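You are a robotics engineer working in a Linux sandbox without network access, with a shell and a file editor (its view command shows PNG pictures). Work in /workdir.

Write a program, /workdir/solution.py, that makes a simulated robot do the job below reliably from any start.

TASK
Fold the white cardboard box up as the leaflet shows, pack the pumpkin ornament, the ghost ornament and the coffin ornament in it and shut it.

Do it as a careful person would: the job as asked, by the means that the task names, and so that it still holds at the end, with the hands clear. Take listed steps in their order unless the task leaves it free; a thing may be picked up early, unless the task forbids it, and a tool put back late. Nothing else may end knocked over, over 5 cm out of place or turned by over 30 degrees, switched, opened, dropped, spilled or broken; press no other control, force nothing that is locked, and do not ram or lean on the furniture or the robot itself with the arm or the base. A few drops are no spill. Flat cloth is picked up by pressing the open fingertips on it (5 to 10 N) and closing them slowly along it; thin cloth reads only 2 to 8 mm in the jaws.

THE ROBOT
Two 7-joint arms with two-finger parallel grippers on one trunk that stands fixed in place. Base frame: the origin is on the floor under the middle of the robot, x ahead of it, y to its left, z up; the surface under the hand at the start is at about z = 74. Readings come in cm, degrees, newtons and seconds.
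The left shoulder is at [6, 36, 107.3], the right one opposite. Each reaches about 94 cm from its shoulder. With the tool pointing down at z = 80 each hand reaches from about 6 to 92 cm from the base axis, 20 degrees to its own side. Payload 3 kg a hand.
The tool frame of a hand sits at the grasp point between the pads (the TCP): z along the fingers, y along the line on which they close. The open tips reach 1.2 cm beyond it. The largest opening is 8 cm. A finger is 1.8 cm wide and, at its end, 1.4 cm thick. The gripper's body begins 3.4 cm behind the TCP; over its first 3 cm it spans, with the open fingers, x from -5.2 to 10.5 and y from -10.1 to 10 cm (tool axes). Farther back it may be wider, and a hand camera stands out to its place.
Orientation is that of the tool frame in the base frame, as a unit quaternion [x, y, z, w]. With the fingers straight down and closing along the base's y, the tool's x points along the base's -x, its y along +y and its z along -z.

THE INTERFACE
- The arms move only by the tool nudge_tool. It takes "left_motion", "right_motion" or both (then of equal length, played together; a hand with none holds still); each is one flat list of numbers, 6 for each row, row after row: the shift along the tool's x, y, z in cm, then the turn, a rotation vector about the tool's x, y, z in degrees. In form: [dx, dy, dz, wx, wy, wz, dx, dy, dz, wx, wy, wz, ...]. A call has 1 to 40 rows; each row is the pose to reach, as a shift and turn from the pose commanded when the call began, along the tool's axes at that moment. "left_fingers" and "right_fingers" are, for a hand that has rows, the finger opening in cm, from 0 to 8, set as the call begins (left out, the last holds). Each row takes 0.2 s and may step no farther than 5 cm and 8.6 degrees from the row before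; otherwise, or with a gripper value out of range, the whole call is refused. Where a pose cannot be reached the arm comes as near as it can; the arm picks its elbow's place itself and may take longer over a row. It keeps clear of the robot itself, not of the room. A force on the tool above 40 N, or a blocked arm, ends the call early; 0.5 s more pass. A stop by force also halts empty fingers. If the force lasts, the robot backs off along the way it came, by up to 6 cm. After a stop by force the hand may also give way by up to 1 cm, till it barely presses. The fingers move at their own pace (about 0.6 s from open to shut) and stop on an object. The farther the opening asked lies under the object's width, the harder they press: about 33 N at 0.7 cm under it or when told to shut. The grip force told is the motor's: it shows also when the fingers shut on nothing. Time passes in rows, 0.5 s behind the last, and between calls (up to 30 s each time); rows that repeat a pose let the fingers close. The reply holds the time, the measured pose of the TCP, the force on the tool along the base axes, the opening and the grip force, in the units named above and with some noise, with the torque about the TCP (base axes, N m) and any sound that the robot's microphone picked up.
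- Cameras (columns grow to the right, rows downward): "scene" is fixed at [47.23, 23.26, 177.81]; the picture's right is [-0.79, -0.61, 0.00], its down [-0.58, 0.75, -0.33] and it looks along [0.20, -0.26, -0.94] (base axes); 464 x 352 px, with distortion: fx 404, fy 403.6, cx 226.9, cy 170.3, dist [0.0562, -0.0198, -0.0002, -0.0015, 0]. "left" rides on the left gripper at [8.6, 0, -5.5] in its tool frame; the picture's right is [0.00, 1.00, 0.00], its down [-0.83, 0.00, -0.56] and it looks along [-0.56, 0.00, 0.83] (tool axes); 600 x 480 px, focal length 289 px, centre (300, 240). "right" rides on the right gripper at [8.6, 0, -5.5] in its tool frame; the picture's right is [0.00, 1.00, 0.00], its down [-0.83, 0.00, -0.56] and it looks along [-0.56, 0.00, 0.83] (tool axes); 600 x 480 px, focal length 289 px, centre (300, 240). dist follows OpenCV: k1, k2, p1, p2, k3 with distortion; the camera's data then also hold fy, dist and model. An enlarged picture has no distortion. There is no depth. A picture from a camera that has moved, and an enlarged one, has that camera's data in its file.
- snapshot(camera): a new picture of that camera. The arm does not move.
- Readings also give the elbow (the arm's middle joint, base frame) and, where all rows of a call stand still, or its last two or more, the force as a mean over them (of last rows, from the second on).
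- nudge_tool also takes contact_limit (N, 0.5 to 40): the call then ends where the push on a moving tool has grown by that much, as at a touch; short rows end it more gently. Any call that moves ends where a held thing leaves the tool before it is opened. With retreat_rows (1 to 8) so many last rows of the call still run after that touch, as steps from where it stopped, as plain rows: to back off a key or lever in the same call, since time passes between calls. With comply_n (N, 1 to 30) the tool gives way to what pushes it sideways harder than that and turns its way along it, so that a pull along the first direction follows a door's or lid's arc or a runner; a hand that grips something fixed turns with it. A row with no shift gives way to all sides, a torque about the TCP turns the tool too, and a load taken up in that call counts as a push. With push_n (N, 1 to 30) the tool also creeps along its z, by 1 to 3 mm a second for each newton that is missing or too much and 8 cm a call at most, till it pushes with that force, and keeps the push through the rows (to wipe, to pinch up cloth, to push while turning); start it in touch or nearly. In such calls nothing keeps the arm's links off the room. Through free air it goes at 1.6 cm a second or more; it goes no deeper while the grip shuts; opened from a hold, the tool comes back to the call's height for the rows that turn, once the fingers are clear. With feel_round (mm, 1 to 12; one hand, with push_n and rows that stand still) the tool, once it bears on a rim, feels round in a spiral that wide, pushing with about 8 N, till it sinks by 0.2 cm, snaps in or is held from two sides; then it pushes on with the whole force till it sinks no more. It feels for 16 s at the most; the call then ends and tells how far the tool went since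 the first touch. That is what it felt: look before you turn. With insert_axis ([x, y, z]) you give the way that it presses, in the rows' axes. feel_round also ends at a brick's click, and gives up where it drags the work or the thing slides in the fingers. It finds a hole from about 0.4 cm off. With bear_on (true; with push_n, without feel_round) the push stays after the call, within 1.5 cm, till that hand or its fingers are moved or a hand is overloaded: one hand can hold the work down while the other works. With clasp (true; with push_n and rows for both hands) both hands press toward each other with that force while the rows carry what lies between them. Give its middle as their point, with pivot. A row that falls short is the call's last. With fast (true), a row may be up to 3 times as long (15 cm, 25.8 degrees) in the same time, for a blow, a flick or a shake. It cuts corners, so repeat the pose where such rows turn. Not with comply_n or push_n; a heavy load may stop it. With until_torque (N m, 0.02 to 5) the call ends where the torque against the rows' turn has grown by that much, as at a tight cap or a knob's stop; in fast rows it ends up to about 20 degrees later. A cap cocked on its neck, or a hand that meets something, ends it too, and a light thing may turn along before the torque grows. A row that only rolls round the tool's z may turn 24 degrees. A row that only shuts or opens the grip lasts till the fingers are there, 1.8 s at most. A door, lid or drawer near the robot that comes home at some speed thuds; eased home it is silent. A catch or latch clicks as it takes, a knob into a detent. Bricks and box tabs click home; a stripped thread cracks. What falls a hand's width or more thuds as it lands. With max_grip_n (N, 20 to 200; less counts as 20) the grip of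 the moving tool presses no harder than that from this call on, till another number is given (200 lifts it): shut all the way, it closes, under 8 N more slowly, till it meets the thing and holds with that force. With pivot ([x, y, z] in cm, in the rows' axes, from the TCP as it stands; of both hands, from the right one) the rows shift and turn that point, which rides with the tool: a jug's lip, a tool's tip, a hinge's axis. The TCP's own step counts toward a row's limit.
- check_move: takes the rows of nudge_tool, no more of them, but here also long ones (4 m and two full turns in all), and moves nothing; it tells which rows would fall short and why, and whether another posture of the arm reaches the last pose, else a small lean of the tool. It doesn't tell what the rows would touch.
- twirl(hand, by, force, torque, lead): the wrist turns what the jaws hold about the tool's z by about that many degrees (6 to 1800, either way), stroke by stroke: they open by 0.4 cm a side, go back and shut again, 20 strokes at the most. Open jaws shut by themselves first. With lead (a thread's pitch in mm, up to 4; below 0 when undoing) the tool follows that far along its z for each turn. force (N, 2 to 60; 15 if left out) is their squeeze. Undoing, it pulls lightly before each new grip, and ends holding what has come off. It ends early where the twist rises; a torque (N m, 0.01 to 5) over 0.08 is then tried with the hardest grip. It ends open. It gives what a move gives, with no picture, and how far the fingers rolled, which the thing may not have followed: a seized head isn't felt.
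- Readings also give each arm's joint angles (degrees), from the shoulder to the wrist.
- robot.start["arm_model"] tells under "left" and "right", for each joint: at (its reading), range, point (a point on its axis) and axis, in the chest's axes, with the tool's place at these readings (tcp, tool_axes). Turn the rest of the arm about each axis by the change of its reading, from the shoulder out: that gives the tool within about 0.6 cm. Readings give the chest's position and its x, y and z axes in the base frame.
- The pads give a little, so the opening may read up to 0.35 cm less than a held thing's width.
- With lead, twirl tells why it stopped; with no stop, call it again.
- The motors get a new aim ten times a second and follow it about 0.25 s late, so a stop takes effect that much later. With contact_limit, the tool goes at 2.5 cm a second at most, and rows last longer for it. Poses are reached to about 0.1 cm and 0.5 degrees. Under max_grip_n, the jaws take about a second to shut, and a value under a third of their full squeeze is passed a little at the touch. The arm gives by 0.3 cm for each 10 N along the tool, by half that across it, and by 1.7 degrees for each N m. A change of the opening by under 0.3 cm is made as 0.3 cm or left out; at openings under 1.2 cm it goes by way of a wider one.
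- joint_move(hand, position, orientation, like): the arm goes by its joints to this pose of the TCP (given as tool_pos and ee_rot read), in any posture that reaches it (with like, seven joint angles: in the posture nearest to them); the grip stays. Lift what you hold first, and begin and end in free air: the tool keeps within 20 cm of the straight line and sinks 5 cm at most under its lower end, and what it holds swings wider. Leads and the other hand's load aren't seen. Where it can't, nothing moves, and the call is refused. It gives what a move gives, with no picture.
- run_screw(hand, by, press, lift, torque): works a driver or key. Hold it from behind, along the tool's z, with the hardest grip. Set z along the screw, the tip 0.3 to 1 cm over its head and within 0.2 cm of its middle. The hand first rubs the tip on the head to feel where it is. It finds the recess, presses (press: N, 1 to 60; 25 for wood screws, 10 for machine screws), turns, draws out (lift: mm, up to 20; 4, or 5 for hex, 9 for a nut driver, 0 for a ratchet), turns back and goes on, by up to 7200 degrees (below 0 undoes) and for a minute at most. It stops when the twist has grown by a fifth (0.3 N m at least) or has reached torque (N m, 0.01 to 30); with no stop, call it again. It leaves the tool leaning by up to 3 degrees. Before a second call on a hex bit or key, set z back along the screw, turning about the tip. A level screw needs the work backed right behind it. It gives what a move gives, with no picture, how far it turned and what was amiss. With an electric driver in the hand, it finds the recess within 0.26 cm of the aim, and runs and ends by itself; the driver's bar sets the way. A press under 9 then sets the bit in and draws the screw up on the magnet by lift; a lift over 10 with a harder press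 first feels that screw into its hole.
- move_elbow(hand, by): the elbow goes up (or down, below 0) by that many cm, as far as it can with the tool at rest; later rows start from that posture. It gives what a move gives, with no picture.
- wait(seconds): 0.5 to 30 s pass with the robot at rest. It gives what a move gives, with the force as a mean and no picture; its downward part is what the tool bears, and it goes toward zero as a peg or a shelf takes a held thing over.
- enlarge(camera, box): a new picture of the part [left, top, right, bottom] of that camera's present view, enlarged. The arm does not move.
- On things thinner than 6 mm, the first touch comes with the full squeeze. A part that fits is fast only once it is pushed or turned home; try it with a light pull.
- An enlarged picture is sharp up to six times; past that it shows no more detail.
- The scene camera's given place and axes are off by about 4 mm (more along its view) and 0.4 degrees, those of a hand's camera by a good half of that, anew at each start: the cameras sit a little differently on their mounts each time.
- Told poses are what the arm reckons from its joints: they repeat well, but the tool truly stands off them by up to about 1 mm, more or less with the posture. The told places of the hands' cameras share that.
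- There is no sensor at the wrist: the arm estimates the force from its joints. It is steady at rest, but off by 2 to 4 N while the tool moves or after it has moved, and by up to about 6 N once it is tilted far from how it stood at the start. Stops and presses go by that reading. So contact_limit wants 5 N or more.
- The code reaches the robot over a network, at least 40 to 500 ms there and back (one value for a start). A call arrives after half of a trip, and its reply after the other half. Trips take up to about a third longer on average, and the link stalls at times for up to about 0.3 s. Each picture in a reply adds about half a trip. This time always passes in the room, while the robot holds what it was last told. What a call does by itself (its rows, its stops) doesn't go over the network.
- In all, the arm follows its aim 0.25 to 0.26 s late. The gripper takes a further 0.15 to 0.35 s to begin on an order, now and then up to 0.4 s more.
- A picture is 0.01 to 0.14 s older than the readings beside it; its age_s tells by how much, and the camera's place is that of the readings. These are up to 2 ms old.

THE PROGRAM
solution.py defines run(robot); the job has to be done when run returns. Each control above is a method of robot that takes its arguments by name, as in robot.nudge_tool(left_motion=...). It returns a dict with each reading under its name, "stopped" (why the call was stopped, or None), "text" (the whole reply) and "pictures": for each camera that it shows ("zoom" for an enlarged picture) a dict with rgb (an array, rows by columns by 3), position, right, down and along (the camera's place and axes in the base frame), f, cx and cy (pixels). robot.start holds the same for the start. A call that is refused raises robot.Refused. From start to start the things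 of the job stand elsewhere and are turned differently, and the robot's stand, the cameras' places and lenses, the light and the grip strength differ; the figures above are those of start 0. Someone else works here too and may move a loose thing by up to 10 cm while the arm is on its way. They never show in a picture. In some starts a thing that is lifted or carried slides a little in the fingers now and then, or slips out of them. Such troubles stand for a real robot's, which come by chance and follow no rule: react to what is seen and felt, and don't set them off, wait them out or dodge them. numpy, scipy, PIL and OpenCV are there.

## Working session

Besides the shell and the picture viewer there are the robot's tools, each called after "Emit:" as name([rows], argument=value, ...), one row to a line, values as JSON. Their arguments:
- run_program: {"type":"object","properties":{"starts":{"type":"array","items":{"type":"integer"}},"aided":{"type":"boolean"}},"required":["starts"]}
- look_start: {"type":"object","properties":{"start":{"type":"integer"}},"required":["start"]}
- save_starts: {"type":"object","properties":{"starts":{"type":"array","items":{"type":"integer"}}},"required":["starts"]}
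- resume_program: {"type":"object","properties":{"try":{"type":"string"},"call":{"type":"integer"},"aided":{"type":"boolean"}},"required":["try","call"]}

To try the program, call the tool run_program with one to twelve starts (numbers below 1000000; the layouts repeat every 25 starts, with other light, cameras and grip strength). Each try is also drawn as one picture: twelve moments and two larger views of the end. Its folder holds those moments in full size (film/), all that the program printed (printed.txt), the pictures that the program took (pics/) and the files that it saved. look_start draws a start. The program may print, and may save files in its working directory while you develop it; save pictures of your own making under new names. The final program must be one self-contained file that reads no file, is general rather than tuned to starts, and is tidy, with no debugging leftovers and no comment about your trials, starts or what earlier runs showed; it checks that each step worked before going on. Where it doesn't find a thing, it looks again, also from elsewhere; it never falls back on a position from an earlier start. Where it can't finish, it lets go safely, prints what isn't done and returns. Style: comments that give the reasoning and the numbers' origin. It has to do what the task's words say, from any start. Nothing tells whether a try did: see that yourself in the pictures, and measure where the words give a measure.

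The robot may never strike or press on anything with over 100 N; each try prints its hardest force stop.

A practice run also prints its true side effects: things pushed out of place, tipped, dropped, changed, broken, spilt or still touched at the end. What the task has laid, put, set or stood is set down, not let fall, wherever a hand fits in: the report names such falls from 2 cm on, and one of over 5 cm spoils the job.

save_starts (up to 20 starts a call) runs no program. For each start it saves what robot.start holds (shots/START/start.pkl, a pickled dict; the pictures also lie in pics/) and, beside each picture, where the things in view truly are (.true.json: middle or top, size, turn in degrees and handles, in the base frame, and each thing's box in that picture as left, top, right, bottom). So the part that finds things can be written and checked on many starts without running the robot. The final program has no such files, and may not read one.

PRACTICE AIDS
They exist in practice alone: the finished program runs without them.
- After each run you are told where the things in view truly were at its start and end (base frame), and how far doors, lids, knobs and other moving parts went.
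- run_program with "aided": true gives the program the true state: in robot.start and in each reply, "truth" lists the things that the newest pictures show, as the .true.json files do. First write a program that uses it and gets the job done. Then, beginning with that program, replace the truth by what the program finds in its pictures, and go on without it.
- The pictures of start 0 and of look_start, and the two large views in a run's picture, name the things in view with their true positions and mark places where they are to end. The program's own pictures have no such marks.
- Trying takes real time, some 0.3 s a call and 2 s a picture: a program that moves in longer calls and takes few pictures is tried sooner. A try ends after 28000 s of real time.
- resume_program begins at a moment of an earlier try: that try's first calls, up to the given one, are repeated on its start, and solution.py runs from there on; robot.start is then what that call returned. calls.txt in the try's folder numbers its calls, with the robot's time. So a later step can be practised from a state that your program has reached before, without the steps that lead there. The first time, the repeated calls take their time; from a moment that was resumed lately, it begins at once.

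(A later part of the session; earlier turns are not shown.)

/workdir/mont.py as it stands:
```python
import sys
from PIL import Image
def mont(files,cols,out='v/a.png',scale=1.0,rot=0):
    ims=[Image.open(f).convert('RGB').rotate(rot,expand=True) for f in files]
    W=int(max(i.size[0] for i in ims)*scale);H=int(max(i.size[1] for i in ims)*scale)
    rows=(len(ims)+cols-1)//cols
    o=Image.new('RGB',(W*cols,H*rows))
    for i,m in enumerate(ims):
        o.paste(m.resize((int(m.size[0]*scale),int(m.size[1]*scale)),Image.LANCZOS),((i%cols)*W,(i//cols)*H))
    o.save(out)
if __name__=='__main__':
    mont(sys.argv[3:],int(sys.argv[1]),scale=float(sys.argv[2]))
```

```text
truly, parts that move: white cardboard box right side turns from 90 (shut) to 0 (open) degrees: -0 at the start, -0 to 143.7 on the way, 89.5 at the end; white cardboard box right back ear turns from 90 (shut) to 0 (open) degrees: 0 at the start, -16.6 to 157.5 on the way, 89.4 at the end; white cardboard box right front ear turns from 90 (shut) to 0 (open) degrees: -0 at the start, -16.3 to 159.8 on the way, 89.6 at the end; white cardboard box back wall turns from 90 (shut) to 0 (open) degrees: -0 at the start, -1.7 to 90.5 on the way, 87.6 at the end; white cardboard box front wall turns from 90 (shut) to 0 (open) degrees: -0 at the start, -0 to 90.6 on the way, 89.5 at the end; white cardboard box wall top turns from 90 (shut) to 0 (open) degrees: -0 at the start, -0 to 97.8 on the way, 91.6 at the end; white cardboard box left side turns from 90 (shut) to 0 (open) degrees: -0 at the start, -0 to 142.4 on the way, 89.5 at the end; white cardboard box inner wall turns from 90 (shut) to 0 (open) degrees: 0 at the start, 0 to 109 on the way, 88.9 at the end
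The box is folded, packed and shut.

start 303: the program ran to its end; ended at 1230 s after 638 calls; force stops 0; side effects: none; picture: runs/091_start303/film.png
truly, at the start (base frame, cm): white cardboard box middle [72.1, 22.9, 74.1], turned 167.0 degrees; pumpkin ornament middle [58.2, -18.2, 75.8], turned -101.0 degrees; white cardboard box inside top [72.1, 22.8, 74.3], turned 167.0 degrees; ghost ornament middle [66.7, -19.9, 75.8], turned -101.0 degrees; coffin ornament middle [75.3, -21.6, 75.8], turned -101.0 degrees; ornament board middle [66.7, -19.9, 74.4], turned -101.0 degrees; pumpkin lid middle [78.6, -36.5, 77.7], turned -90.0 degrees; white cardboard box right side middle [62.3, 25.2, 74.1], turned to -0.0 degrees (shut 90.0, open 0.0); white cardboard box right back ear middle [59.9, 14.9, 74.1], turned to 0.0 degrees (shut 90.0, open 0.0); white cardboard box right front ear middle [64.7, 35.7, 74.1], turned to -0.0 degrees (shut 90.0, open 0.0); white cardboard box back wall middle [69.7, 12.6, 74.1], turned to -0.0 degrees (shut 90.0, open 0.0); white cardboard box lid flap middle [65.3, -6.6, 74.1], turned to 0.0 degrees (shut 90.0, open 0.0); plywood bat middle [85.8, -36.5, 77.6], turned -90.0 degrees; white cardboard box right lid wing middle [58.5, 4.5, 74.1], turned to 0.0 degrees (shut 90.0, open 0.0); white cardboard box front wall middle [74.5, 33.3, 74.1], turned to -0.0 degrees (shut 90.0, open 0.0); white cardboard box wall top middle [75.1, 36.0, 74.1], turned to -0.0 degrees (shut 90.0, open 0.0)
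truly, at the end (base frame, cm): white cardboard box middle [59.1, 19.6, 74.1], turned 180.0 degrees; pumpkin ornament middle [62.4, 17.6, 75.2], turned -85.0 degrees; white cardboard box inside top [59.1, 19.4, 74.3], turned 180.0 degrees; ghost ornament middle [55.8, 17.1, 75.2], turned -90.0 degrees; coffin ornament middle [57.4, 22.4, 75.2], turned 0.0 degrees; white cardboard box wall top middle [59.1, 27.4, 79.0], turned to 91.7 degrees (shut 90.0, open 0.0); white cardboard box front wall middle [59.1, 27.8, 76.6], turned to 89.5 degrees (shut 90.0, open 0.0); white cardboard box inner wall middle [59.1, 27.1, 76.6], turned to 88.9 degrees (shut 90.0, open 0.0); white cardboard box right side middle [51.4, 19.6, 76.6], turned to 89.5 degrees (shut 90.0, open 0.0); white cardboard box right lid wing middle [52.0, 19.2, 76.9], turned to 92.8 degrees (shut 90.0, open 0.0); white cardboard box lid middle [59.1, 18.9, 78.8], turned to 94.4 degrees (shut 90.0, open 0.0); white cardboard box right back ear middle [54.1, 11.8, 76.6], turned to 89.5 degrees (shut 90.0, open 0.0); folded orange t-shirt middle [70.6, 54.6, 77.1], turned -89.0 degrees; white cardboard box left lid wing middle [66.2, 19.1, 76.9], turned to 92.6 degrees (shut 90.0, open 0.0); white cardboard box left side middle [66.7, 19.6, 76.6], turned to 89.5 degrees (shut 90.0, open 0.0); white cardboard box back wall middle [59.1, 11.3, 76.6], turned to 87.6 degrees (shut 90.0, open 0.0)
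truly, parts that move: white cardboard box right side turns from 90 (shut) to 0 (open) degrees: -0 at the start, -0 to 142.5 on the way, 89.5 at the end; white cardboard box right back ear turns from 90 (shut) to 0 (open) degrees: 0 at the start, -13.3 to 160 on the way, 89.5 at the end; white cardboard box right front ear turns from 90 (shut) to 0 (open) degrees: -0 at the start, -13.1 to 159.5 on the way, 89.6 at the end; white cardboard box back wall turns from 90 (shut) to 0 (open) degrees: -0 at the start, -1.7 to 90.5 on the way, 87.6 at the end; white cardboard box lid flap turns from 90 (shut) to 0 (open) degrees: 0 at the start, 0 to 109.2 on the way, 83.7 at the end; white cardboard box right lid wing turns from 90 (shut) to 0 (open) degrees: 0 at the start, 0 to 160.3 on the way, 92.8 at the end; white cardboard box front wall turns from 90 (shut) to 0 (open) degrees: -0 at the start, -0 to 90.6 on the way, 89.5 at the end; white cardboard box wall top turns from 90 (shut) to 0 (open) degrees: -0 at the start, -0 to 97.9 on the way, 91.7 at the end
The box is folded, packed and shut.

start 304: the program ran to its end; ended at 1330 s after 632 calls; force stops 0; side effects: none; picture: runs/091_start304/film.png
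truly, at the start (base frame, cm): white cardboard box middle [71.7, 18.3, 74.1], turned 173.0 degrees; pumpkin ornament middle [60.1, -21.8, 75.8], turned -80.0 degrees; white cardboard box inside top [71.6, 18.1, 74.3], turned 173.0 degrees; ghost ornament middle [68.6, -20.4, 75.8], turned -80.0 degrees; coffin ornament middle [77.2, -19.0, 75.8], turned -80.0 degrees; white cardboard box right side middle [61.6, 19.5, 74.1], turned to -0.0 degrees (shut 90.0, open 0.0); white cardboard box right front ear middle [62.9, 30.2, 74.1], turned to -0.0 degrees (shut 90.0, open 0.0); ornament board middle [68.6, -20.4, 74.4], turned -80.0 degrees; white cardboard box right back ear middle [60.4, 9.0, 74.1], turned to 0.0 degrees (shut 90.0, open 0.0); white cardboard box front wall middle [72.9, 28.8, 74.1], turned to -0.0 degrees (shut 90.0, open 0.0); white cardboard box wall top middle [73.3, 31.6, 74.1], turned to -0.0 degrees (shut 90.0, open 0.0); pumpkin lid middle [78.6, -36.5, 77.7], turned -90.0 degrees; white cardboard box inner wall middle [73.6, 34.3, 74.1], turned to 0.0 degrees (shut 90.0, open 0.0); white cardboard box lid flap middle [68.0, -11.9, 74.1], turned to 0.0 degrees (shut 90.0, open 0.0); white cardboard box back wall middle [70.4, 7.7, 74.1], turned to -0.0 degrees (shut 90.0, open 0.0); white cardboard box left side middle [81.7, 17.1, 74.1], turned to -0.0 degrees (shut 90.0, open 0.0)
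truly, at the end (base frame, cm): white cardboard box middle [59.1, 18.0, 74.1], turned -180.0 degrees; pumpkin ornament middle [62.4, 15.9, 75.2], turned -88.0 degrees; white cardboard box inside top [59.1, 17.8, 74.3], turned -180.0 degrees; ghost ornament middle [55.5, 15.4, 75.2], turned -89.0 degrees; coffin ornament middle [57.4, 20.9, 75.2], turned 0.0 degrees; white cardboard box wall top middle [59.1, 25.8, 79.0], turned to 90.8 degrees (shut 90.0, open 0.0); white cardboard box front wall middle [59.1, 26.1, 76.6], turned to 89.5 degrees (shut 90.0, open 0.0); white cardboard box inner wall middle [59.1, 25.5, 76.6], turned to 89.7 degrees (shut 90.0, open 0.0); white cardboard box right side middle [51.5, 17.9, 76.6], turned to 89.5 degrees (shut 90.0, open 0.0); white cardboard box right lid wing middle [52.0, 17.5, 76.9], turned to 93.5 degrees (shut 90.0, open 0.0); white cardboard box lid middle [59.1, 17.3, 78.8], turned to 94.3 degrees (shut 90.0, open 0.0); folded orange t-shirt middle [70.6, 54.6, 77.1], turned -89.0 degrees; white cardboard box right back ear middle [54.3, 10.1, 76.6], turned to 89.5 degrees (shut 90.0, open 0.0); white cardboard box left lid wing middle [66.2, 17.6, 76.9], turned to 94.4 degrees (shut 90.0, open 0.0); folded orange t-shirt middle [71.6, 55.0, 75.0], turned -91.0 degrees; white cardboard box left side middle [66.8, 18.0, 76.6], turned to 89.5 degrees (shut 90.0, open 0.0)
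truly, parts that move: white cardboard box right side turns from 90 (shut) to 0 (open) degrees: -0 at the start, -0 to 142.4 on the way, 89.5 at the end; white cardboard box right front ear turns from 90 (shut) to 0 (open) degrees: -0 at the start, -12.9 to 157.3 on the way, 89.6 at the end; white cardboard box right back ear turns from 90 (shut) to 0 (open) degrees: 0 at the start, -13.1 to 158.8 on the way, 89.5 at the end; white cardboard box front wall turns from 90 (shut) to 0 (open) degrees: -0 at the start, -0 to 90.6 on the way, 89.5 at the end; white cardboard box wall top turns from 90 (shut) to 0 (open) degrees: -0 at the start, -0 to 90.8 on the way, 90.8 at the end; white cardboard box inner wall turns from 90 (shut) to 0 (open) degrees: 0 at the start, 0 to 109.8 on the way, 89.7 at the end; white cardboard box lid flap turns from 90 (shut) to 0 (open) degrees: 0 at the start, 0 to 108.5 on the way, 83.9 at the end; white cardboard box back wall turns from 90 (shut) to 0 (open) degrees: -0 at the start, -1.9 to 90.5 on the way, 87.6 at the end
The box is folded, packed and shut.

start 305: the program ran to its end; ended at 1197 s after 630 calls; force stops 0; side effects: none; picture: runs/091_start305/film.png
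truly, at the start (base frame, cm): white cardboard box middle [69.8, 8.2, 74.1], turned -169.0 degrees; pumpkin ornament middle [58.3, -28.8, 75.8], turned -103.0 degrees; white cardboard box inside top [69.8, 8.0, 74.3], turned -169.0 degrees; ghost ornament middle [66.7, -30.6, 75.8], turned -103.0 degrees; coffin ornament middle [75.3, -32.6, 75.8], turned -103.0 degrees; white cardboard box right side middle [59.9, 6.2, 74.1], turned to -0.0 degrees (shut 90.0, open 0.0); white cardboard box right front ear middle [57.8, 16.7, 74.1], turned to -0.0 degrees (shut 90.0, open 0.0); white cardboard box right back ear middle [62.0, -4.2, 74.1], turned to 0.0 degrees (shut 90.0, open 0.0); ornament board middle [66.7, -30.6, 74.4], turned -103.0 degrees; white cardboard box right lid wing middle [65.0, -14.3, 74.1], turned to 0.0 degrees (shut 90.0, open 0.0); white cardboard box front wall middle [67.7, 18.6, 74.1], turned to -0.0 degrees (shut 90.0, open 0.0); white cardboard box back wall middle [71.9, -2.3, 74.1], turned to -0.0 degrees (shut 90.0, open 0.0); white cardboard box wall top middle [67.2, 21.3, 74.1], turned to -0.0 degrees (shut 90.0, open 0.0)
truly, at the end (base frame, cm): white cardboard box middle [63.7, 9.2, 74.1], turned -180.0 degrees; pumpkin ornament middle [67.0, 7.3, 75.2], turned -87.0 degrees; white cardboard box inside top [63.7, 9.1, 74.3], turned -180.0 degrees; ghost ornament middle [60.5, 6.7, 75.2], turned -90.0 degrees; coffin ornament middle [62.0, 12.2, 75.2], turned -2.0 degrees; ornament board middle [66.7, -30.6, 74.4], turned -103.0 degrees; folded orange t-shirt middle [70.6, 44.5, 77.1], turned -89.0 degrees; white cardboard box wall top middle [63.6, 17.1, 79.1], turned to 90.1 degrees (shut 90.0, open 0.0); folded orange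 t-shirt middle [71.6, 44.9, 75.0], turned -91.0 degrees; white cardboard box front wall middle [63.6, 17.4, 76.6], turned to 89.5 degrees (shut 90.0, open 0.0); white cardboard box inner wall middle [63.6, 16.8, 76.6], turned to 90.4 degrees (shut 90.0, open 0.0); white cardboard box right side middle [56.0, 9.2, 76.6], turned to 89.5 degrees (shut 90.0, open 0.0); white cardboard box right lid wing middle [56.6, 8.8, 76.9], turned to 94.2 degrees (shut 90.0, open 0.0)
truly, parts that move: white cardboard box right side turns from 90 (shut) to 0 (open) degrees: -0 at the start, -0 to 142.5 on the way, 89.5 at the end; white cardboard box right front ear turns from 90 (shut) to 0 (open) degrees: -0 at the start, -13.1 to 159.2 on the way, 89.6 at the end; white cardboard box right back ear turns from 90 (shut) to 0 (open) degrees: 0 at the start, -13.4 to 159.9 on the way, 89.5 at the end; white cardboard box right lid wing turns from 90 (shut) to 0 (open) degrees: 0 at the start, 0 to 161.4 on the way, 94.2 at the end; white cardboard box front wall turns from 90 (shut) to 0 (open) degrees: -0 at the start, -0 to 90.6 on the way, 89.5 at the end; white cardboard box back wall turns from 90 (shut) to 0 (open) degrees: -0 at the start, -0.4 to 90.5 on the way, 87.6 at the end; white cardboard box wall top turns from 90 (shut) to 0 (open) degrees: -0 at the start, -0 to 90.1 on the way, 90.1 at the end; white cardboard box inner wall turns from 90 (shut) to 0 (open) degrees: 0 at the start, 0 to 108.9 on the way, 90.4 at the end
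The box is folded, packed and shut.

start 308: the program ran to its end; ended at 1356 s after 704 calls; force stops 0; side effects: none; picture: runs/091_start308/film.png
truly, at the start (base frame, cm): white cardboard box middle [66.5, 21.2, 74.1], turned 166.0 degrees; pumpkin ornament middle [57.8, -22.3, 75.8], turned -79.0 degrees; white cardboard box inside top [66.5, 21.1, 74.3], turned 166.0 degrees; ghost ornament middle [66.2, -20.7, 75.8], turned -79.0 degrees; coffin ornament middle [74.9, -19.1, 75.8], turned -79.0 degrees; white cardboard box right side middle [56.7, 23.6, 74.1], turned to -0.0 degrees (shut 90.0, open 0.0); ornament board middle [66.2, -20.7, 74.4], turned -79.0 degrees; white cardboard box right front ear middle [59.2, 34.0, 74.1], turned to -0.0 degrees (shut 90.0, open 0.0); white cardboard box front wall middle [69.0, 31.6, 74.1], turned to -0.0 degrees (shut 90.0, open 0.0); white cardboard box lid flap middle [59.4, -8.3, 74.1], turned to 0.0 degrees (shut 90.0, open 0.0); white cardboard box right back ear middle [54.2, 13.3, 74.1], turned to 0.0 degrees (shut 90.0, open 0.0); white cardboard box wall top middle [69.6, 34.3, 74.1], turned to -0.0 degrees (shut 90.0, open 0.0); white cardboard box back wall middle [64.0, 10.9, 74.1], turned to -0.0 degrees (shut 90.0, open 0.0); white cardboard box inner wall middle [70.3, 36.9, 74.1], turned to 0.0 degrees (shut 90.0, open 0.0); white cardboard box left side middle [76.3, 18.9, 74.1], turned to -0.0 degrees (shut 90.0, open 0.0); white cardboard box left front ear middle [78.8, 29.3, 74.1], turned to -0.0 degrees (shut 90.0, open 0.0)
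truly, at the end (base frame, cm): white cardboard box middle [59.0, 18.1, 74.1], turned 180.0 degrees; pumpkin ornament middle [62.1, 16.1, 75.2], turned -88.0 degrees; white cardboard box inside top [59.0, 17.9, 74.3], turned 180.0 degrees; ghost ornament middle [55.7, 15.6, 75.2], turned -92.0 degrees; coffin ornament middle [57.3, 21.2, 75.2], turned 0.0 degrees; white cardboard box wall top middle [59.0, 25.9, 79.1], turned to 89.9 degrees (shut 90.0, open 0.0); white cardboard box front wall middle [59.0, 26.2, 76.6], turned to 89.5 degrees (shut 90.0, open 0.0); white cardboard box inner wall middle [59.0, 25.6, 76.6], turned to 90.6 degrees (shut 90.0, open 0.0); white cardboard box right side middle [51.3, 18.1, 76.6], turned to 89.5 degrees (shut 90.0, open 0.0); white cardboard box right lid wing middle [51.9, 17.6, 76.9], turned to 94.0 degrees (shut 90.0, open 0.0); white cardboard box lid middle [59.0, 17.3, 78.8], turned to 94.4 degrees (shut 90.0, open 0.0); folded orange t-shirt middle [70.6, 54.6, 77.1], turned -89.0 degrees; white cardboard box right back ear middle [54.0, 10.2, 76.6], turned to 89.5 degrees (shut 90.0, open 0.0); ornament board middle [66.2, -20.7, 74.4], turned -79.0 degrees; white cardboard box left lid wing middle [66.0, 17.6, 76.9], turned to 94.2 degrees (shut 90.0, open 0.0); white cardboard box left side middle [66.6, 18.0, 76.6], turned to 89.5 degrees (shut 90.0, open 0.0)
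truly, parts that move: white cardboard box right side turns from 90 (shut) to 0 (open) degrees: -0 at the start, -0 to 143.4 on the way, 89.5 at the end; white cardboard box right front ear turns from 90 (shut) to 0 (open) degrees: -0 at the start, -15 to 158.6 on the way, 89.6 at the end; white cardboard box front wall turns from 90 (shut) to 0 (open) degrees: -0 at the start, -0 to 90.6 on the way, 89.5 at the end; white cardboard box lid flap turns from 90 (shut) to 0 (open) degrees: 0 at the start, 0 to 108.1 on the way, 83.8 at the end; white cardboard box right back ear turns from 90 (shut) to 0 (open) degrees: 0 at the start, -15.4 to 160.3 on the way, 89.5 at the end; white cardboard box wall top turns from 90 (shut) to 0 (open) degrees: -0 at the start, -0 to 89.9 on the way, 89.9 at the end; white cardboard box back wall turns from 90 (shut) to 0 (open) degrees: -0 at the start, -1.7 to 90.5 on the way, 87.6 at the end; white cardboard box inner wall turns from 90 (shut) to 0 (open) degrees: 0 at the start, 0 to 110.6 on the way, 90.6 at the end
Trying to pack the coffin: the fingers did not get the coffin
The box is folded, packed and shut.

start 318: the program ran to its end; ended at 1274 s after 632 calls; force stops 0; side effects: none; picture: runs/091_start318/film.png
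truly, at the start (base frame, cm): white cardboard box middle [62.2, 15.0, 74.1], turned 180.0 degrees; pumpkin ornament middle [58.7, -28.8, 75.8], turned -82.0 degrees; white cardboard box inside top [62.2, 14.8, 74.3], turned 180.0 degrees; ghost ornament middle [67.2, -27.6, 75.8], turned -82.0 degrees; coffin ornament middle [75.9, -26.5, 75.8], turned -82.0 degrees; white cardboard box front wall middle [62.2, 25.6, 74.1], turned to -0.0 degrees (shut 90.0, open 0.0); white cardboard box left side middle [72.3, 15.0, 74.1], turned to -0.0 degrees (shut 90.0, open 0.0); white cardboard box wall top middle [62.2, 28.4, 74.1], turned to -0.0 degrees (shut 90.0, open 0.0); white cardboard box right side middle [52.1, 15.0, 74.1], turned to -0.0 degrees (shut 90.0, open 0.0); white cardboard box left front ear middle [72.3, 25.7, 74.1], turned to -0.0 degrees (shut 90.0, open 0.0); white cardboard box right front ear middle [52.1, 25.7, 74.1], turned to -0.0 degrees (shut 90.0, open 0.0); white cardboard box back wall middle [62.2, 4.4, 74.1], turned to -0.0 degrees (shut 90.0, open 0.0); white cardboard box inner wall middle [62.2, 31.1, 74.1], turned to 0.0 degrees (shut 90.0, open 0.0); white cardboard box left back ear middle [72.3, 4.4, 74.1], turned to 0.0 degrees (shut 90.0, open 0.0); white cardboard box right back ear middle [52.1, 4.4, 74.1], turned to 0.0 degrees (shut 90.0, open 0.0); ornament board middle [67.2, -27.6, 74.4], turned -82.0 degrees
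truly, at the end (base frame, cm): white cardboard box middle [63.3, 10.7, 74.1], turned -180.0 degrees; pumpkin ornament middle [66.4, 8.8, 75.2], turned -90.0 degrees; white cardboard box inside top [63.3, 10.5, 74.3], turned -180.0 degrees; ghost ornament middle [60.0, 8.2, 75.2], turned -90.0 degrees; coffin ornament middle [61.5, 13.7, 75.2], turned 3.0 degrees; white cardboard box wall top middle [63.3, 18.6, 79.0], turned to 91.7 degrees (shut 90.0, open 0.0); folded orange t-shirt middle [70.6, 49.6, 77.1], turned -89.0 degrees; ornament board middle [67.2, -27.6, 74.4], turned -82.0 degrees; white cardboard box front wall middle [63.3, 18.9, 76.6], turned to 89.5 degrees (shut 90.0, open 0.0); white cardboard box inner wall middle [63.3, 18.2, 76.6], turned to 88.8 degrees (shut 90.0, open 0.0); white cardboard box right side middle [55.6, 10.7, 76.6], turned to 89.5 degrees (shut 90.0, open 0.0); folded orange t-shirt middle [71.6, 50.0, 75.0], turned -91.0 degrees; white cardboard box right lid wing middle [56.2, 10.3, 76.9], turned to 94.4 degrees (shut 90.0, open 0.0)
truly, parts that move: white cardboard box front wall turns from 90 (shut) to 0 (open) degrees: -0 at the start, -0 to 90.6 on the way, 89.5 at the end; white cardboard box left side turns from 90 (shut) to 0 (open) degrees: -0 at the start, -0 to 141 on the way, 89.5 at the end; white cardboard box wall top turns from 90 (shut) to 0 (open) degrees: -0 at the start, -0 to 97.5 on the way, 91.7 at the end; white cardboard box right side turns from 90 (shut) to 0 (open) degrees: -0 at the start, -0 to 144 on the way, 89.5 at the end; white cardboard box left front ear turns from 90 (shut) to 0 (open) degrees: -0 at the start, -9.9 to 157.1 on the way, 89.6 at the end; white cardboard box right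 front ear turns from 90 (shut) to 0 (open) degrees: -0 at the start, -17.2 to 158 on the way, 89.6 at the end; white cardboard box back wall turns from 90 (shut) to 0 (open) degrees: -0 at the start, -0.1 to 90.5 on the way, 87.5 at the end; white cardboard box inner wall turns from 90 (shut) to 0 (open) degrees: 0 at the start, 0 to 106 on the way, 88.8 at the end
The box is folded, packed and shut.

start 319: the program ran to its end; ended at 1327 s after 684 calls; force stops 0; side effects: none; picture: runs/091_start319/film.png
truly, at the start (base frame, cm): white cardboard box middle [69.5, 10.5, 74.1], turned 146.0 degrees; pumpkin ornament middle [55.3, -29.2, 75.8], turned -79.0 degrees; white cardboard box inside top [69.4, 10.3, 74.3], turned 146.0 degrees; ghost ornament middle [63.7, -27.6, 75.8], turned -79.0 degrees; coffin ornament middle [72.3, -25.9, 75.8], turned -79.0 degrees; white cardboard box right side middle [61.1, 16.1, 74.1], turned to -0.0 degrees (shut 90.0, open 0.0); white cardboard box right back ear middle [55.3, 7.2, 74.1], turned to 0.0 degrees (shut 90.0, open 0.0); white cardboard box right front ear middle [67.0, 25.0, 74.1], turned to -0.0 degrees (shut 90.0, open 0.0); white cardboard box right lid wing middle [50.3, -2.0, 74.1], turned to 0.0 degrees (shut 90.0, open 0.0); white cardboard box back wall middle [63.7, 1.6, 74.1], turned to -0.0 degrees (shut 90.0, open 0.0); white cardboard box lid flap middle [52.8, -14.8, 74.1], turned to 0.0 degrees (shut 90.0, open 0.0); ornament board middle [63.7, -27.6, 74.4], turned -79.0 degrees; white cardboard box front wall middle [75.4, 19.3, 74.1], turned to -0.0 degrees (shut 90.0, open 0.0); white cardboard box lid middle [58.1, -6.8, 74.1], turned to -0.0 degrees (shut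 90.0, open 0.0); white cardboard box wall top middle [76.9, 21.7, 74.1], turned to -0.0 degrees (shut 90.0, open 0.0); white cardboard box inner wall middle [78.5, 24.0, 74.1], turned to 0.0 degrees (shut 90.0, open 0.0)
truly, at the end (base frame, cm): white cardboard box middle [63.3, 11.6, 74.1], turned 180.0 degrees; pumpkin ornament middle [66.4, 9.5, 75.2], turned -87.0 degrees; white cardboard box inside top [63.3, 11.5, 74.3], turned 180.0 degrees; ghost ornament middle [59.9, 9.2, 75.2], turned -90.0 degrees; coffin ornament middle [61.6, 14.5, 75.2], turned 0.0 degrees; ornament board middle [63.7, -27.6, 74.4], turned -79.0 degrees; white cardboard box wall top middle [63.3, 19.5, 79.1], turned to 90.3 degrees (shut 90.0, open 0.0); white cardboard box front wall middle [63.3, 19.8, 76.6], turned to 89.5 degrees (shut 90.0, open 0.0); folded orange t-shirt middle [70.6, 49.6, 77.1], turned -89.0 degrees; white cardboard box inner wall middle [63.3, 19.2, 76.6], turned to 90.3 degrees (shut 90.0, open 0.0); white cardboard box right side middle [55.6, 11.7, 76.6], turned to 89.7 degrees (shut 90.0, open 0.0); white cardboard box right lid wing middle [56.2, 11.2, 76.8], turned to 94.2 degrees (shut 90.0, open 0.0); folded orange t-shirt middle [71.6, 50.0, 75.0], turned -91.0 degrees; white cardboard box lid middle [63.3, 10.9, 78.7], turned to 94.9 degrees (shut 90.0, open 0.0)
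truly, parts that move: white cardboard box right side turns from 90 (shut) to 0 (open) degrees: -0 at the start, -0 to 144 on the way, 89.7 at the end; white cardboard box right back ear turns from 90 (shut) to 0 (open) degrees: 0 at the start, -17.3 to 158.2 on the way, 89.4 at the end; white cardboard box right front ear turns from 90 (shut) to 0 (open) degrees: -0 at the start, -17 to 160.2 on the way, 89.6 at the end; white cardboard box right lid wing turns from 90 (shut) to 0 (open) degrees: 0 at the start, 0 to 163.1 on the way, 94.2 at the end; white cardboard box back wall turns from 90 (shut) to 0 (open) degrees: -0 at the start, -0.4 to 90.5 on the way, 87.6 at the end; white cardboard box lid flap turns from 90 (shut) to 0 (open) degrees: 0 at the start, 0 to 109.9 on the way, 83.3 at the end; white cardboard box front wall turns from 90 (shut) to 0 (open) degrees: -0 at the start, -0 to 90.6 on the way, 89.5 at the end; white cardboard box lid turns from 90 (shut) to 0 (open) degrees: -0 at the start, -3.5 to 94.9 on the way, 94.9 at the end
Trying to pack the ghost: the fingers did not get the ghost
The box is folded, packed and shut.

start 322: the program ran to its end; ended at 1216 s after 618 calls; force stops 0; side effects: none; picture: runs/091_start322/film.png
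truly, at the start (base frame, cm): white cardboard box middle [71.0, 11.6, 74.1], turned 18.0 degrees; pumpkin ornament middle [64.0, -24.3, 75.8], turned -68.0 degrees; white cardboard box inside top [70.9, 11.8, 74.3], turned 18.0 degrees; ghost ornament middle [72.0, -21.2, 75.8], turned -68.0 degrees; coffin ornament middle [80.2, -18.0, 75.8], turned -68.0 degrees; ornament board middle [72.0, -21.2, 74.4], turned -68.0 degrees; white cardboard box back wall middle [67.6, 21.7, 74.1], turned to -0.0 degrees (shut 90.0, open 0.0); white cardboard box left back ear middle [58.0, 18.4, 74.1], turned to 0.0 degrees (shut 90.0, open 0.0); white cardboard box left side middle [61.4, 8.4, 74.1], turned to -0.0 degrees (shut 90.0, open 0.0); white cardboard box lid middle [64.4, 31.3, 74.1], turned to 0.0 degrees (shut 90.0, open 0.0); white cardboard box left lid wing middle [55.7, 28.7, 74.1], turned to 0.0 degrees (shut 90.0, open 0.0); white cardboard box left front ear middle [64.8, -1.8, 74.1], turned to -0.0 degrees (shut 90.0, open 0.0); white cardboard box right back ear middle [77.2, 24.8, 74.1], turned to 0.0 degrees (shut 90.0, open 0.0); pumpkin lid middle [78.6, -36.5, 77.7], turned -90.0 degrees; white cardboard box right side middle [80.6, 14.8, 74.1], turned to -0.0 degrees (shut 90.0, open 0.0); white cardboard box right lid wing middle [72.9, 34.4, 74.1], turned to 0.0 degrees (shut 90.0, open 0.0)
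truly, at the end (base frame, cm): white cardboard box middle [63.8, -2.8, 74.1], turned 0.0 degrees; white cardboard box inside top [63.8, -2.6, 74.3], turned 0.0 degrees; folded orange t-shirt middle [70.6, 54.5, 77.1], turned -89.0 degrees; folded orange t-shirt middle [71.6, 54.9, 75.0], turned -91.0 degrees
truly, parts that move: white cardboard box back wall turns from 90 (shut) to 0 (open) degrees: -0 at the start, -0.2 to 90.5 on the way, 87.6 at the end; white cardboard box left back ear turns from 90 (shut) to 0 (open) degrees: 0 at the start, -13.6 to 158.6 on the way, 89.5 at the end; white cardboard box left side turns from 90 (shut) to 0 (open) degrees: -0 at the start, -0 to 142.6 on the way, 89.6 at the end; white cardboard box lid turns from 90 (shut) to 0 (open) degrees: 0 at the start, -3.4 to 94.6 on the way, 94.6 at the end; white cardboard box left lid wing turns from 90 (shut) to 0 (open) degrees: 0 at the start, 0 to 159.9 on the way, 92.8 at the end; white cardboard box left front ear turns from 90 (shut) to 0 (open) degrees: -0 at the start, -13.3 to 160 on the way, 89.6 at the end; white cardboard box right back ear turns from 90 (shut) to 0 (open) degrees: 0 at the start, -11.1 to 157.6 on the way, 89.4 at the end; white cardboard box right side turns from 90 (shut) to 0 (open) degrees: -0 at the start, -0 to 141.4 on the way, 89.6 at the end
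The box is folded, packed and shut.

start 323: the program ran to its end; ended at 1256 s after 687 calls; force stops 1, the hardest at 40 N; side effects: none; picture: runs/091_start323/film.png
truly, at the start (base frame, cm): white cardboard box middle [70.9, 19.7, 74.1], turned -174.0 degrees; pumpkin ornament middle [59.5, -18.3, 75.8], turned -104.0 degrees; white cardboard box inside top [71.0, 19.5, 74.3], turned -174.0 degrees; ghost ornament middle [67.9, -20.4, 75.8], turned -104.0 degrees; coffin ornament middle [76.4, -22.6, 75.8], turned -104.0 degrees; white cardboard box right front ear middle [59.8, 29.3, 74.1], turned to -0.0 degrees (shut 90.0, open 0.0); white cardboard box right side middle [60.9, 18.7, 74.1], turned to -0.0 degrees (shut 90.0, open 0.0); white cardboard box right back ear middle [62.0, 8.1, 74.1], turned to 0.0 degrees (shut 90.0, open 0.0); white cardboard box front wall middle [69.8, 30.3, 74.1], turned to -0.0 degrees (shut 90.0, open 0.0); white cardboard box wall top middle [69.6, 33.0, 74.1], turned to -0.0 degrees (shut 90.0, open 0.0); white cardboard box inner wall middle [69.3, 35.8, 74.1], turned to 0.0 degrees (shut 90.0, open 0.0); ornament board middle [67.9, -20.4, 74.4], turned -104.0 degrees; white cardboard box back wall middle [72.0, 9.1, 74.1], turned to -0.0 degrees (shut 90.0, open 0.0); white cardboard box right lid wing middle [64.1, -2.2, 74.1], turned to 0.0 degrees (shut 90.0, open 0.0); white cardboard box lid flap middle [74.1, -10.5, 74.1], turned to 0.0 degrees (shut 90.0, open 0.0); white cardboard box left front ear middle [79.9, 31.4, 74.1], turned to -0.0 degrees (shut 90.0, open 0.0)
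truly, at the end (base frame, cm): white cardboard box middle [59.1, 19.6, 74.1], turned -180.0 degrees; pumpkin ornament middle [62.3, 17.5, 75.2], turned -89.0 degrees; white cardboard box inside top [59.1, 19.4, 74.3], turned -180.0 degrees; ghost ornament middle [55.8, 16.9, 75.2], turned -92.0 degrees; coffin ornament middle [57.6, 22.3, 75.2], turned 5.0 degrees; white cardboard box wall top middle [59.1, 27.5, 79.0], turned to 90.8 degrees (shut 90.0, open 0.0); white cardboard box front wall middle [59.1, 27.8, 76.6], turned to 89.5 degrees (shut 90.0, open 0.0); white cardboard box inner wall middle [59.1, 27.1, 76.6], turned to 89.8 degrees (shut 90.0, open 0.0); white cardboard box right side middle [51.4, 19.6, 76.6], turned to 89.6 degrees (shut 90.0, open 0.0); white cardboard box right lid wing middle [52.1, 19.1, 76.8], turned to 94.6 degrees (shut 90.0, open 0.0); white cardboard box lid middle [59.1, 18.9, 78.7], turned to 94.7 degrees (shut 90.0, open 0.0); white cardboard box right back ear middle [54.2, 11.8, 76.6], turned to 89.4 degrees (shut 90.0, open 0.0); folded orange t-shirt middle [70.6, 54.5, 77.1], turned -89.0 degrees; white cardboard box left lid wing middle [66.1, 19.2, 76.9], turned to 94.6 degrees (shut 90.0, open 0.0); white cardboard box left side middle [66.8, 19.6, 76.6], turned to 89.6 degrees (shut 90.0, open 0.0); white cardboard box back wall middle [59.1, 11.4, 76.6], turned to 87.6 degrees (shut 90.0, open 0.0)
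truly, parts that move: white cardboard box right front ear turns from 90 (shut) to 0 (open) degrees: -0 at the start, -14.4 to 158.8 on the way, 89.6 at the end; white cardboard box right side turns from 90 (shut) to 0 (open) degrees: -0 at the start, -0 to 143.1 on the way, 89.6 at the end; white cardboard box right back ear turns from 90 (shut) to 0 (open) degrees: 0 at the start, -14.7 to 157.8 on the way, 89.4 at the end; white cardboard box front wall turns from 90 (shut) to 0 (open) degrees: -0 at the start, -0 to 90.6 on the way, 89.5 at the end; white cardboard box wall top turns from 90 (shut) to 0 (open) degrees: -0 at the start, -0 to 97.7 on the way, 90.8 at the end; white cardboard box inner wall turns from 90 (shut) to 0 (open) degrees: 0 at the start, 0 to 107.7 on the way, 89.8 at the end; white cardboard box back wall turns from 90 (shut) to 0 (open) degrees: -0 at the start, -0.2 to 90.5 on the way, 87.6 at the end; white cardboard box right lid wing turns from 90 (shut) to 0 (open) degrees: 0 at the start, 0 to 162.7 on the way, 94.6 at the end
Trying to lock the front wall: stopped in row 5 (left hand): the force on the tool passed its limit at 40 N (the readings are from after the stop); the commanded pose is now the measured one
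The box is folded, packed and shut.

start 324: the program ran to its end; ended at 1174 s after 633 calls; force stops 0; side effects: none; picture: runs/091_start324/film.png
truly, at the start (base frame, cm): white cardboard box middle [65.1, 20.4, 74.1], turned 164.0 degrees; pumpkin ornament middle [58.2, -24.9, 75.8], turned -91.0 degrees; white cardboard box inside top [65.0, 20.3, 74.3], turned 164.0 degrees; ghost ornament middle [66.8, -25.0, 75.8], turned -91.0 degrees; coffin ornament middle [75.6, -25.1, 75.8], turned -91.0 degrees; ornament board middle [66.8, -25.0, 74.4], turned -91.0 degrees; white cardboard box lid flap middle [56.5, -8.7, 74.1], turned to 0.0 degrees (shut 90.0, open 0.0); pumpkin lid middle [78.6, -36.5, 77.7], turned -90.0 degrees; white cardboard box right side middle [55.4, 23.3, 74.1], turned to -0.0 degrees (shut 90.0, open 0.0); white cardboard box back wall middle [62.1, 10.2, 74.1], turned to -0.0 degrees (shut 90.0, open 0.0); white cardboard box front wall middle [68.1, 30.6, 74.1], turned to -0.0 degrees (shut 90.0, open 0.0); white cardboard box left side middle [74.8, 17.6, 74.1], turned to -0.0 degrees (shut 90.0, open 0.0); white cardboard box right back ear middle [52.4, 13.1, 74.1], turned to 0.0 degrees (shut 90.0, open 0.0); white cardboard box right front ear middle [58.4, 33.6, 74.1], turned to -0.0 degrees (shut 90.0, open 0.0); white cardboard box wall top middle [68.8, 33.3, 74.1], turned to -0.0 degrees (shut 90.0, open 0.0); white cardboard box left back ear middle [71.8, 7.4, 74.1], turned to 0.0 degrees (shut 90.0, open 0.0)
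truly, at the end (base frame, cm): white cardboard box middle [63.5, 12.4, 74.1], turned -180.0 degrees; pumpkin ornament middle [66.2, 10.6, 75.2], turned -90.0 degrees; white cardboard box inside top [63.5, 12.3, 74.3], turned -180.0 degrees; ghost ornament middle [60.2, 10.0, 75.2], turned -90.0 degrees; coffin ornament middle [61.7, 15.3, 75.2], turned -1.0 degrees; white cardboard box wall top middle [63.4, 20.3, 79.1], turned to 89.9 degrees (shut 90.0, open 0.0); white cardboard box front wall middle [63.4, 20.6, 76.6], turned to 89.5 degrees (shut 90.0, open 0.0); white cardboard box inner wall middle [63.4, 20.0, 76.6], turned to 90.6 degrees (shut 90.0, open 0.0); white cardboard box right side middle [55.8, 12.4, 76.6], turned to 89.5 degrees (shut 90.0, open 0.0); white cardboard box right lid wing middle [56.4, 12.0, 76.9], turned to 95.3 degrees (shut 90.0, open 0.0); ornament board middle [66.8, -25.0, 74.4], turned -91.0 degrees; folded orange t-shirt middle [70.6, 54.6, 77.1], turned -89.0 degrees; folded orange t-shirt middle [71.6, 55.0, 75.0], turned -91.0 degrees; white cardboard box lid middle [63.5, 11.7, 78.8], turned to 94.1 degrees (shut 90.0, open 0.0)
truly, parts that move: white cardboard box lid flap turns from 90 (shut) to 0 (open) degrees: 0 at the start, 0 to 111.8 on the way, 84.1 at the end; white cardboard box right side turns from 90 (shut) to 0 (open) degrees: -0 at the start, -0 to 143.2 on the way, 89.5 at the end; white cardboard box back wall turns from 90 (shut) to 0 (open) degrees: -0 at the start, -1.7 to 90.5 on the way, 87.6 at the end; white cardboard box front wall turns from 90 (shut) to 0 (open) degrees: -0 at the start, -0 to 90.6 on the way, 89.5 at the end; white cardboard box left side turns from 90 (shut) to 0 (open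) degrees: -0 at the start, -0 to 141.5 on the way, 89.5 at the end; white cardboard box right back ear turns from 90 (shut) to 0 (open) degrees: 0 at the start, -14.8 to 157.8 on the way, 89.4 at the end; white cardboard box right front ear turns from 90 (shut) to 0 (open) degrees: -0 at the start, -14.5 to 158.4 on the way, 89.6 at the end; white cardboard box wall top turns from 90 (shut) to 0 (open) degrees: -0 at the start, -0 to 89.9 on the way, 89.9 at the end
The box is folded, packed and shut.
```

```bash
cd /workdir && cat /tmp/mont.py && sed -i 's/090_/091_/' /tmp/mont.py && python3 /tmp/mont.py; cmp solution.py final_090.py && echo same; ls -d */ | tail -40; ls -la v/a.png
```

```text
import glob, json, os, numpy as np
from PIL import Image, ImageDraw
runs = sorted(glob.glob('/workdir/runs/090_*'))
tiles=[]
for r in runs:
    js = sorted(glob.glob(r+'/pics/*_right.json'))
    steep=[]
    for j in js:
        d=json.load(open(j))
        if d['along'][2]<-0.8 and d['position'][2]<95: steep.append(j)
    allp = sorted(glob.glob(r+'/pics/*.png'))
    for p in (steep[-1].replace('.json','.png'), allp[-1]):
        im=Image.open(p).convert('RGB').crop((130,0,470,330))
        ImageDraw.Draw(im).text((4,4), os.path.basename(r)[4:]+' '+os.path.basename(p), fill=(255,255,0))
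        tiles.append(im)
W=6
M=Image.new('RGB',(340*W,330*((len(tiles)+W-1)//W)))
for i,t in enumerate(tiles): M.paste(t,(340*(i%W),330*(i//W)))
os.makedirs('/workdir/v',exist_ok=True)
M.save('/workdir/v/a.png')
same
pics/
runs/
shots/
src/
src_055/
src_058/
src_061/
src_064/
src_067/
src_081/
src_090/
start0/
v/
-rw-r--r-- 1 agent agent 3492250 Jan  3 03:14 v/a.png
```

View /workdir/v/a.png

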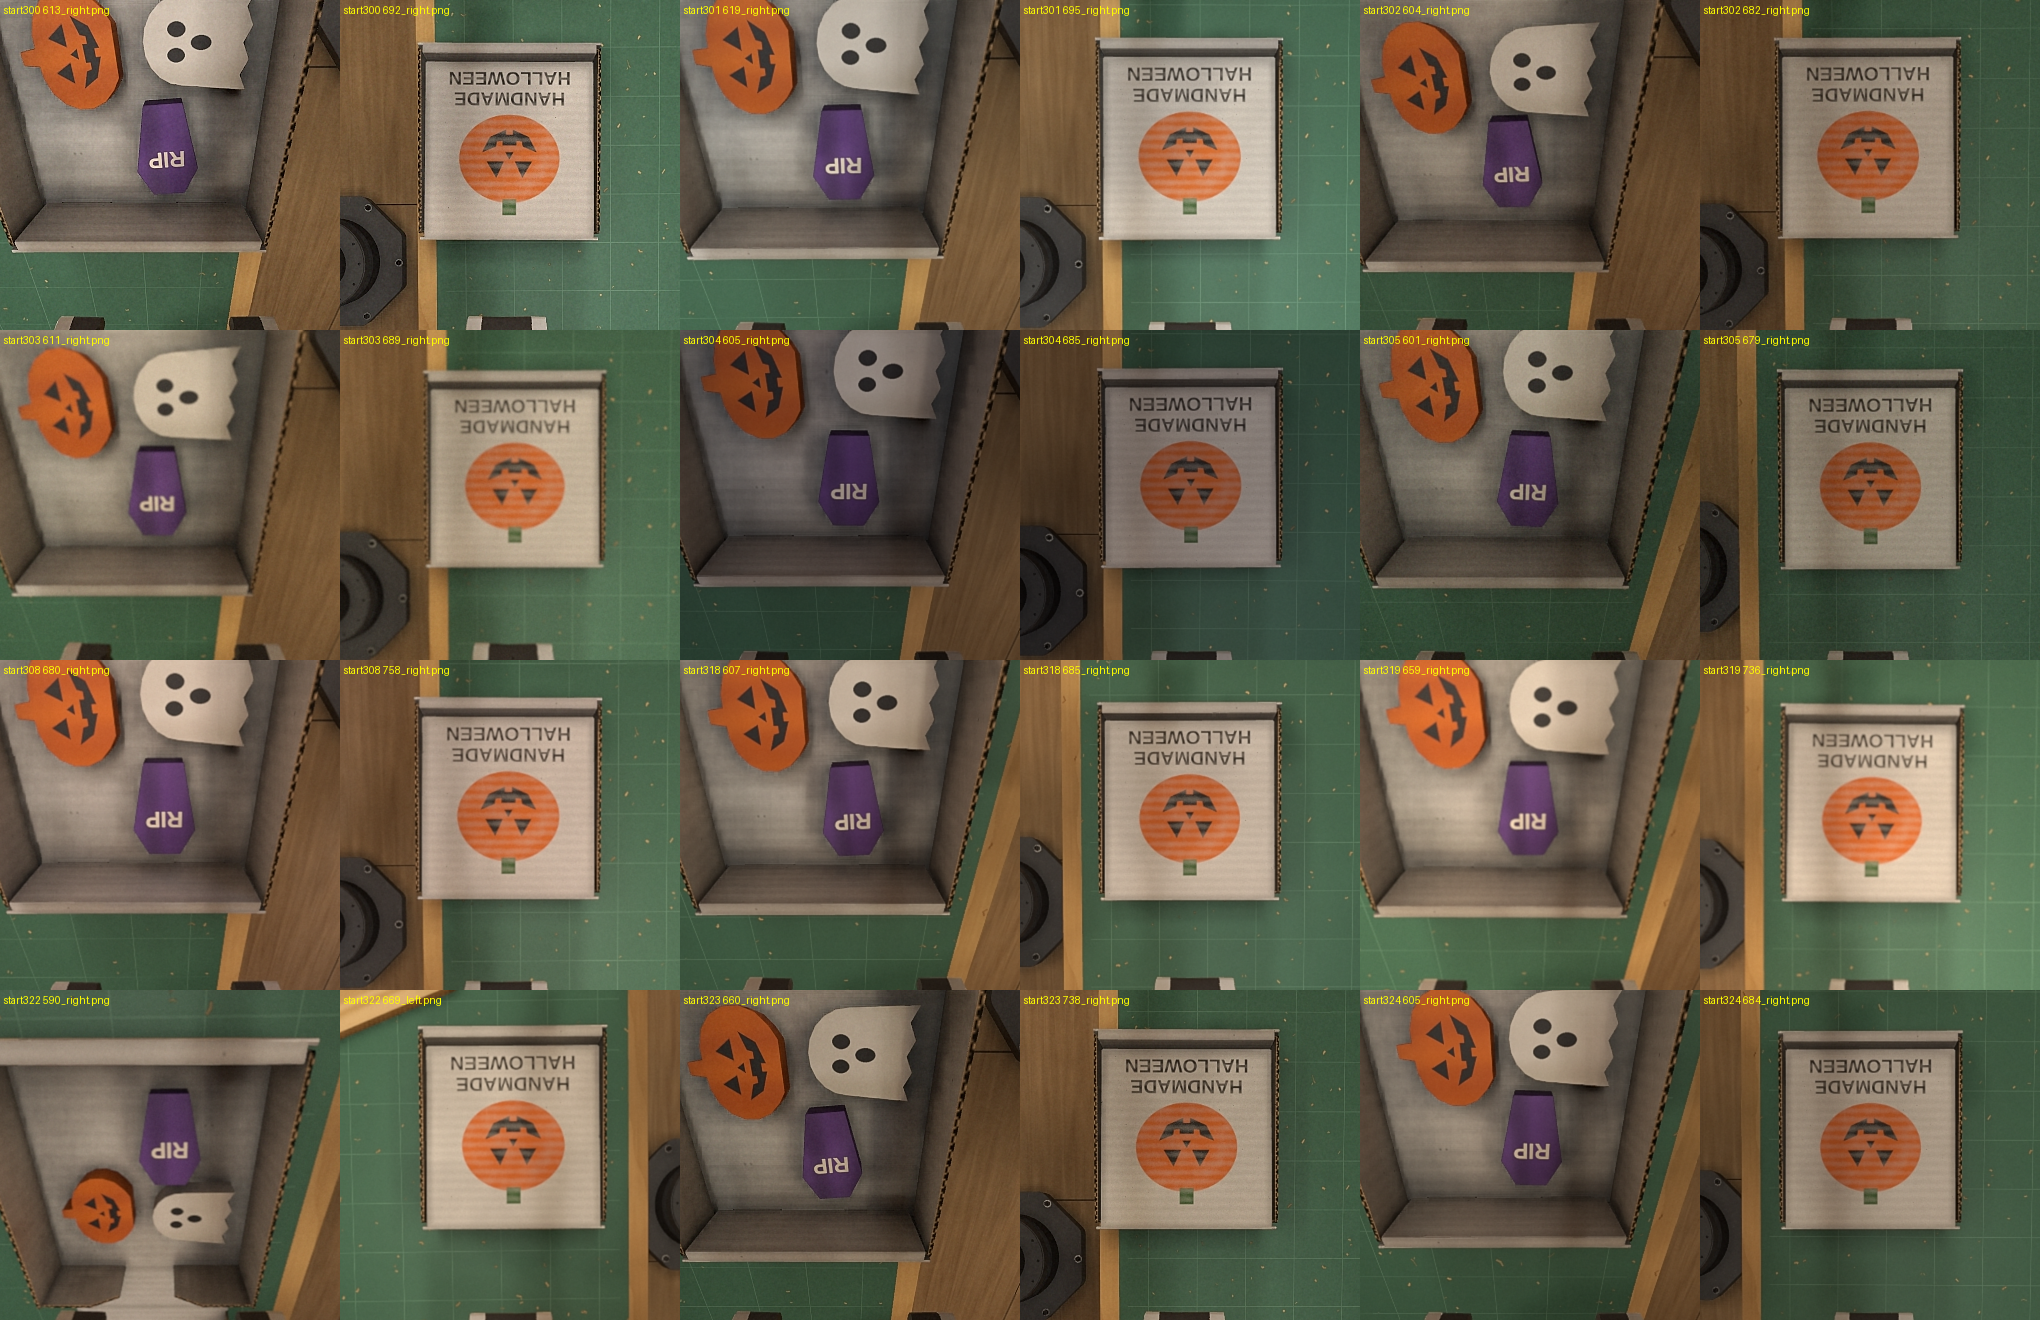

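```bash
cd /workdir && for d in runs/091_*; do echo "== $d"; tail -n 8 $d/printed.txt; done; ls runs/091_*322* runs/091_*323*
```

```text
== runs/091_start300
The box is folded, packed and shut.
== runs/091_start301
The box is folded, packed and shut.
== runs/091_start302
The box is folded, packed and shut.
== runs/091_start303
The box is folded, packed and shut.
== runs/091_start304
The box is folded, packed and shut.
== runs/091_start305
The box is folded, packed and shut.
== runs/091_start308
Trying to pack the coffin: the fingers did not get the coffin
The box is folded, packed and shut.
== runs/091_start318
The box is folded, packed and shut.
== runs/091_start319
Trying to pack the ghost: the fingers did not get the ghost
The box is folded, packed and shut.
== runs/091_start322
The box is folded, packed and shut.
== runs/091_start323
Trying to lock the front wall: stopped in row 5 (left hand): the force on the tool passed its limit at 40 N (the readings are from after the stop); the commanded pose is now the measured one
The box is folded, packed and shut.
== runs/091_start324
The box is folded, packed and shut.
runs/091_start322:
calls.txt
film
film.png
pics
printed.txt
solution.py

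runs/091_start323:
calls.txt
film
film.png
pics
printed.txt
solution.py
```

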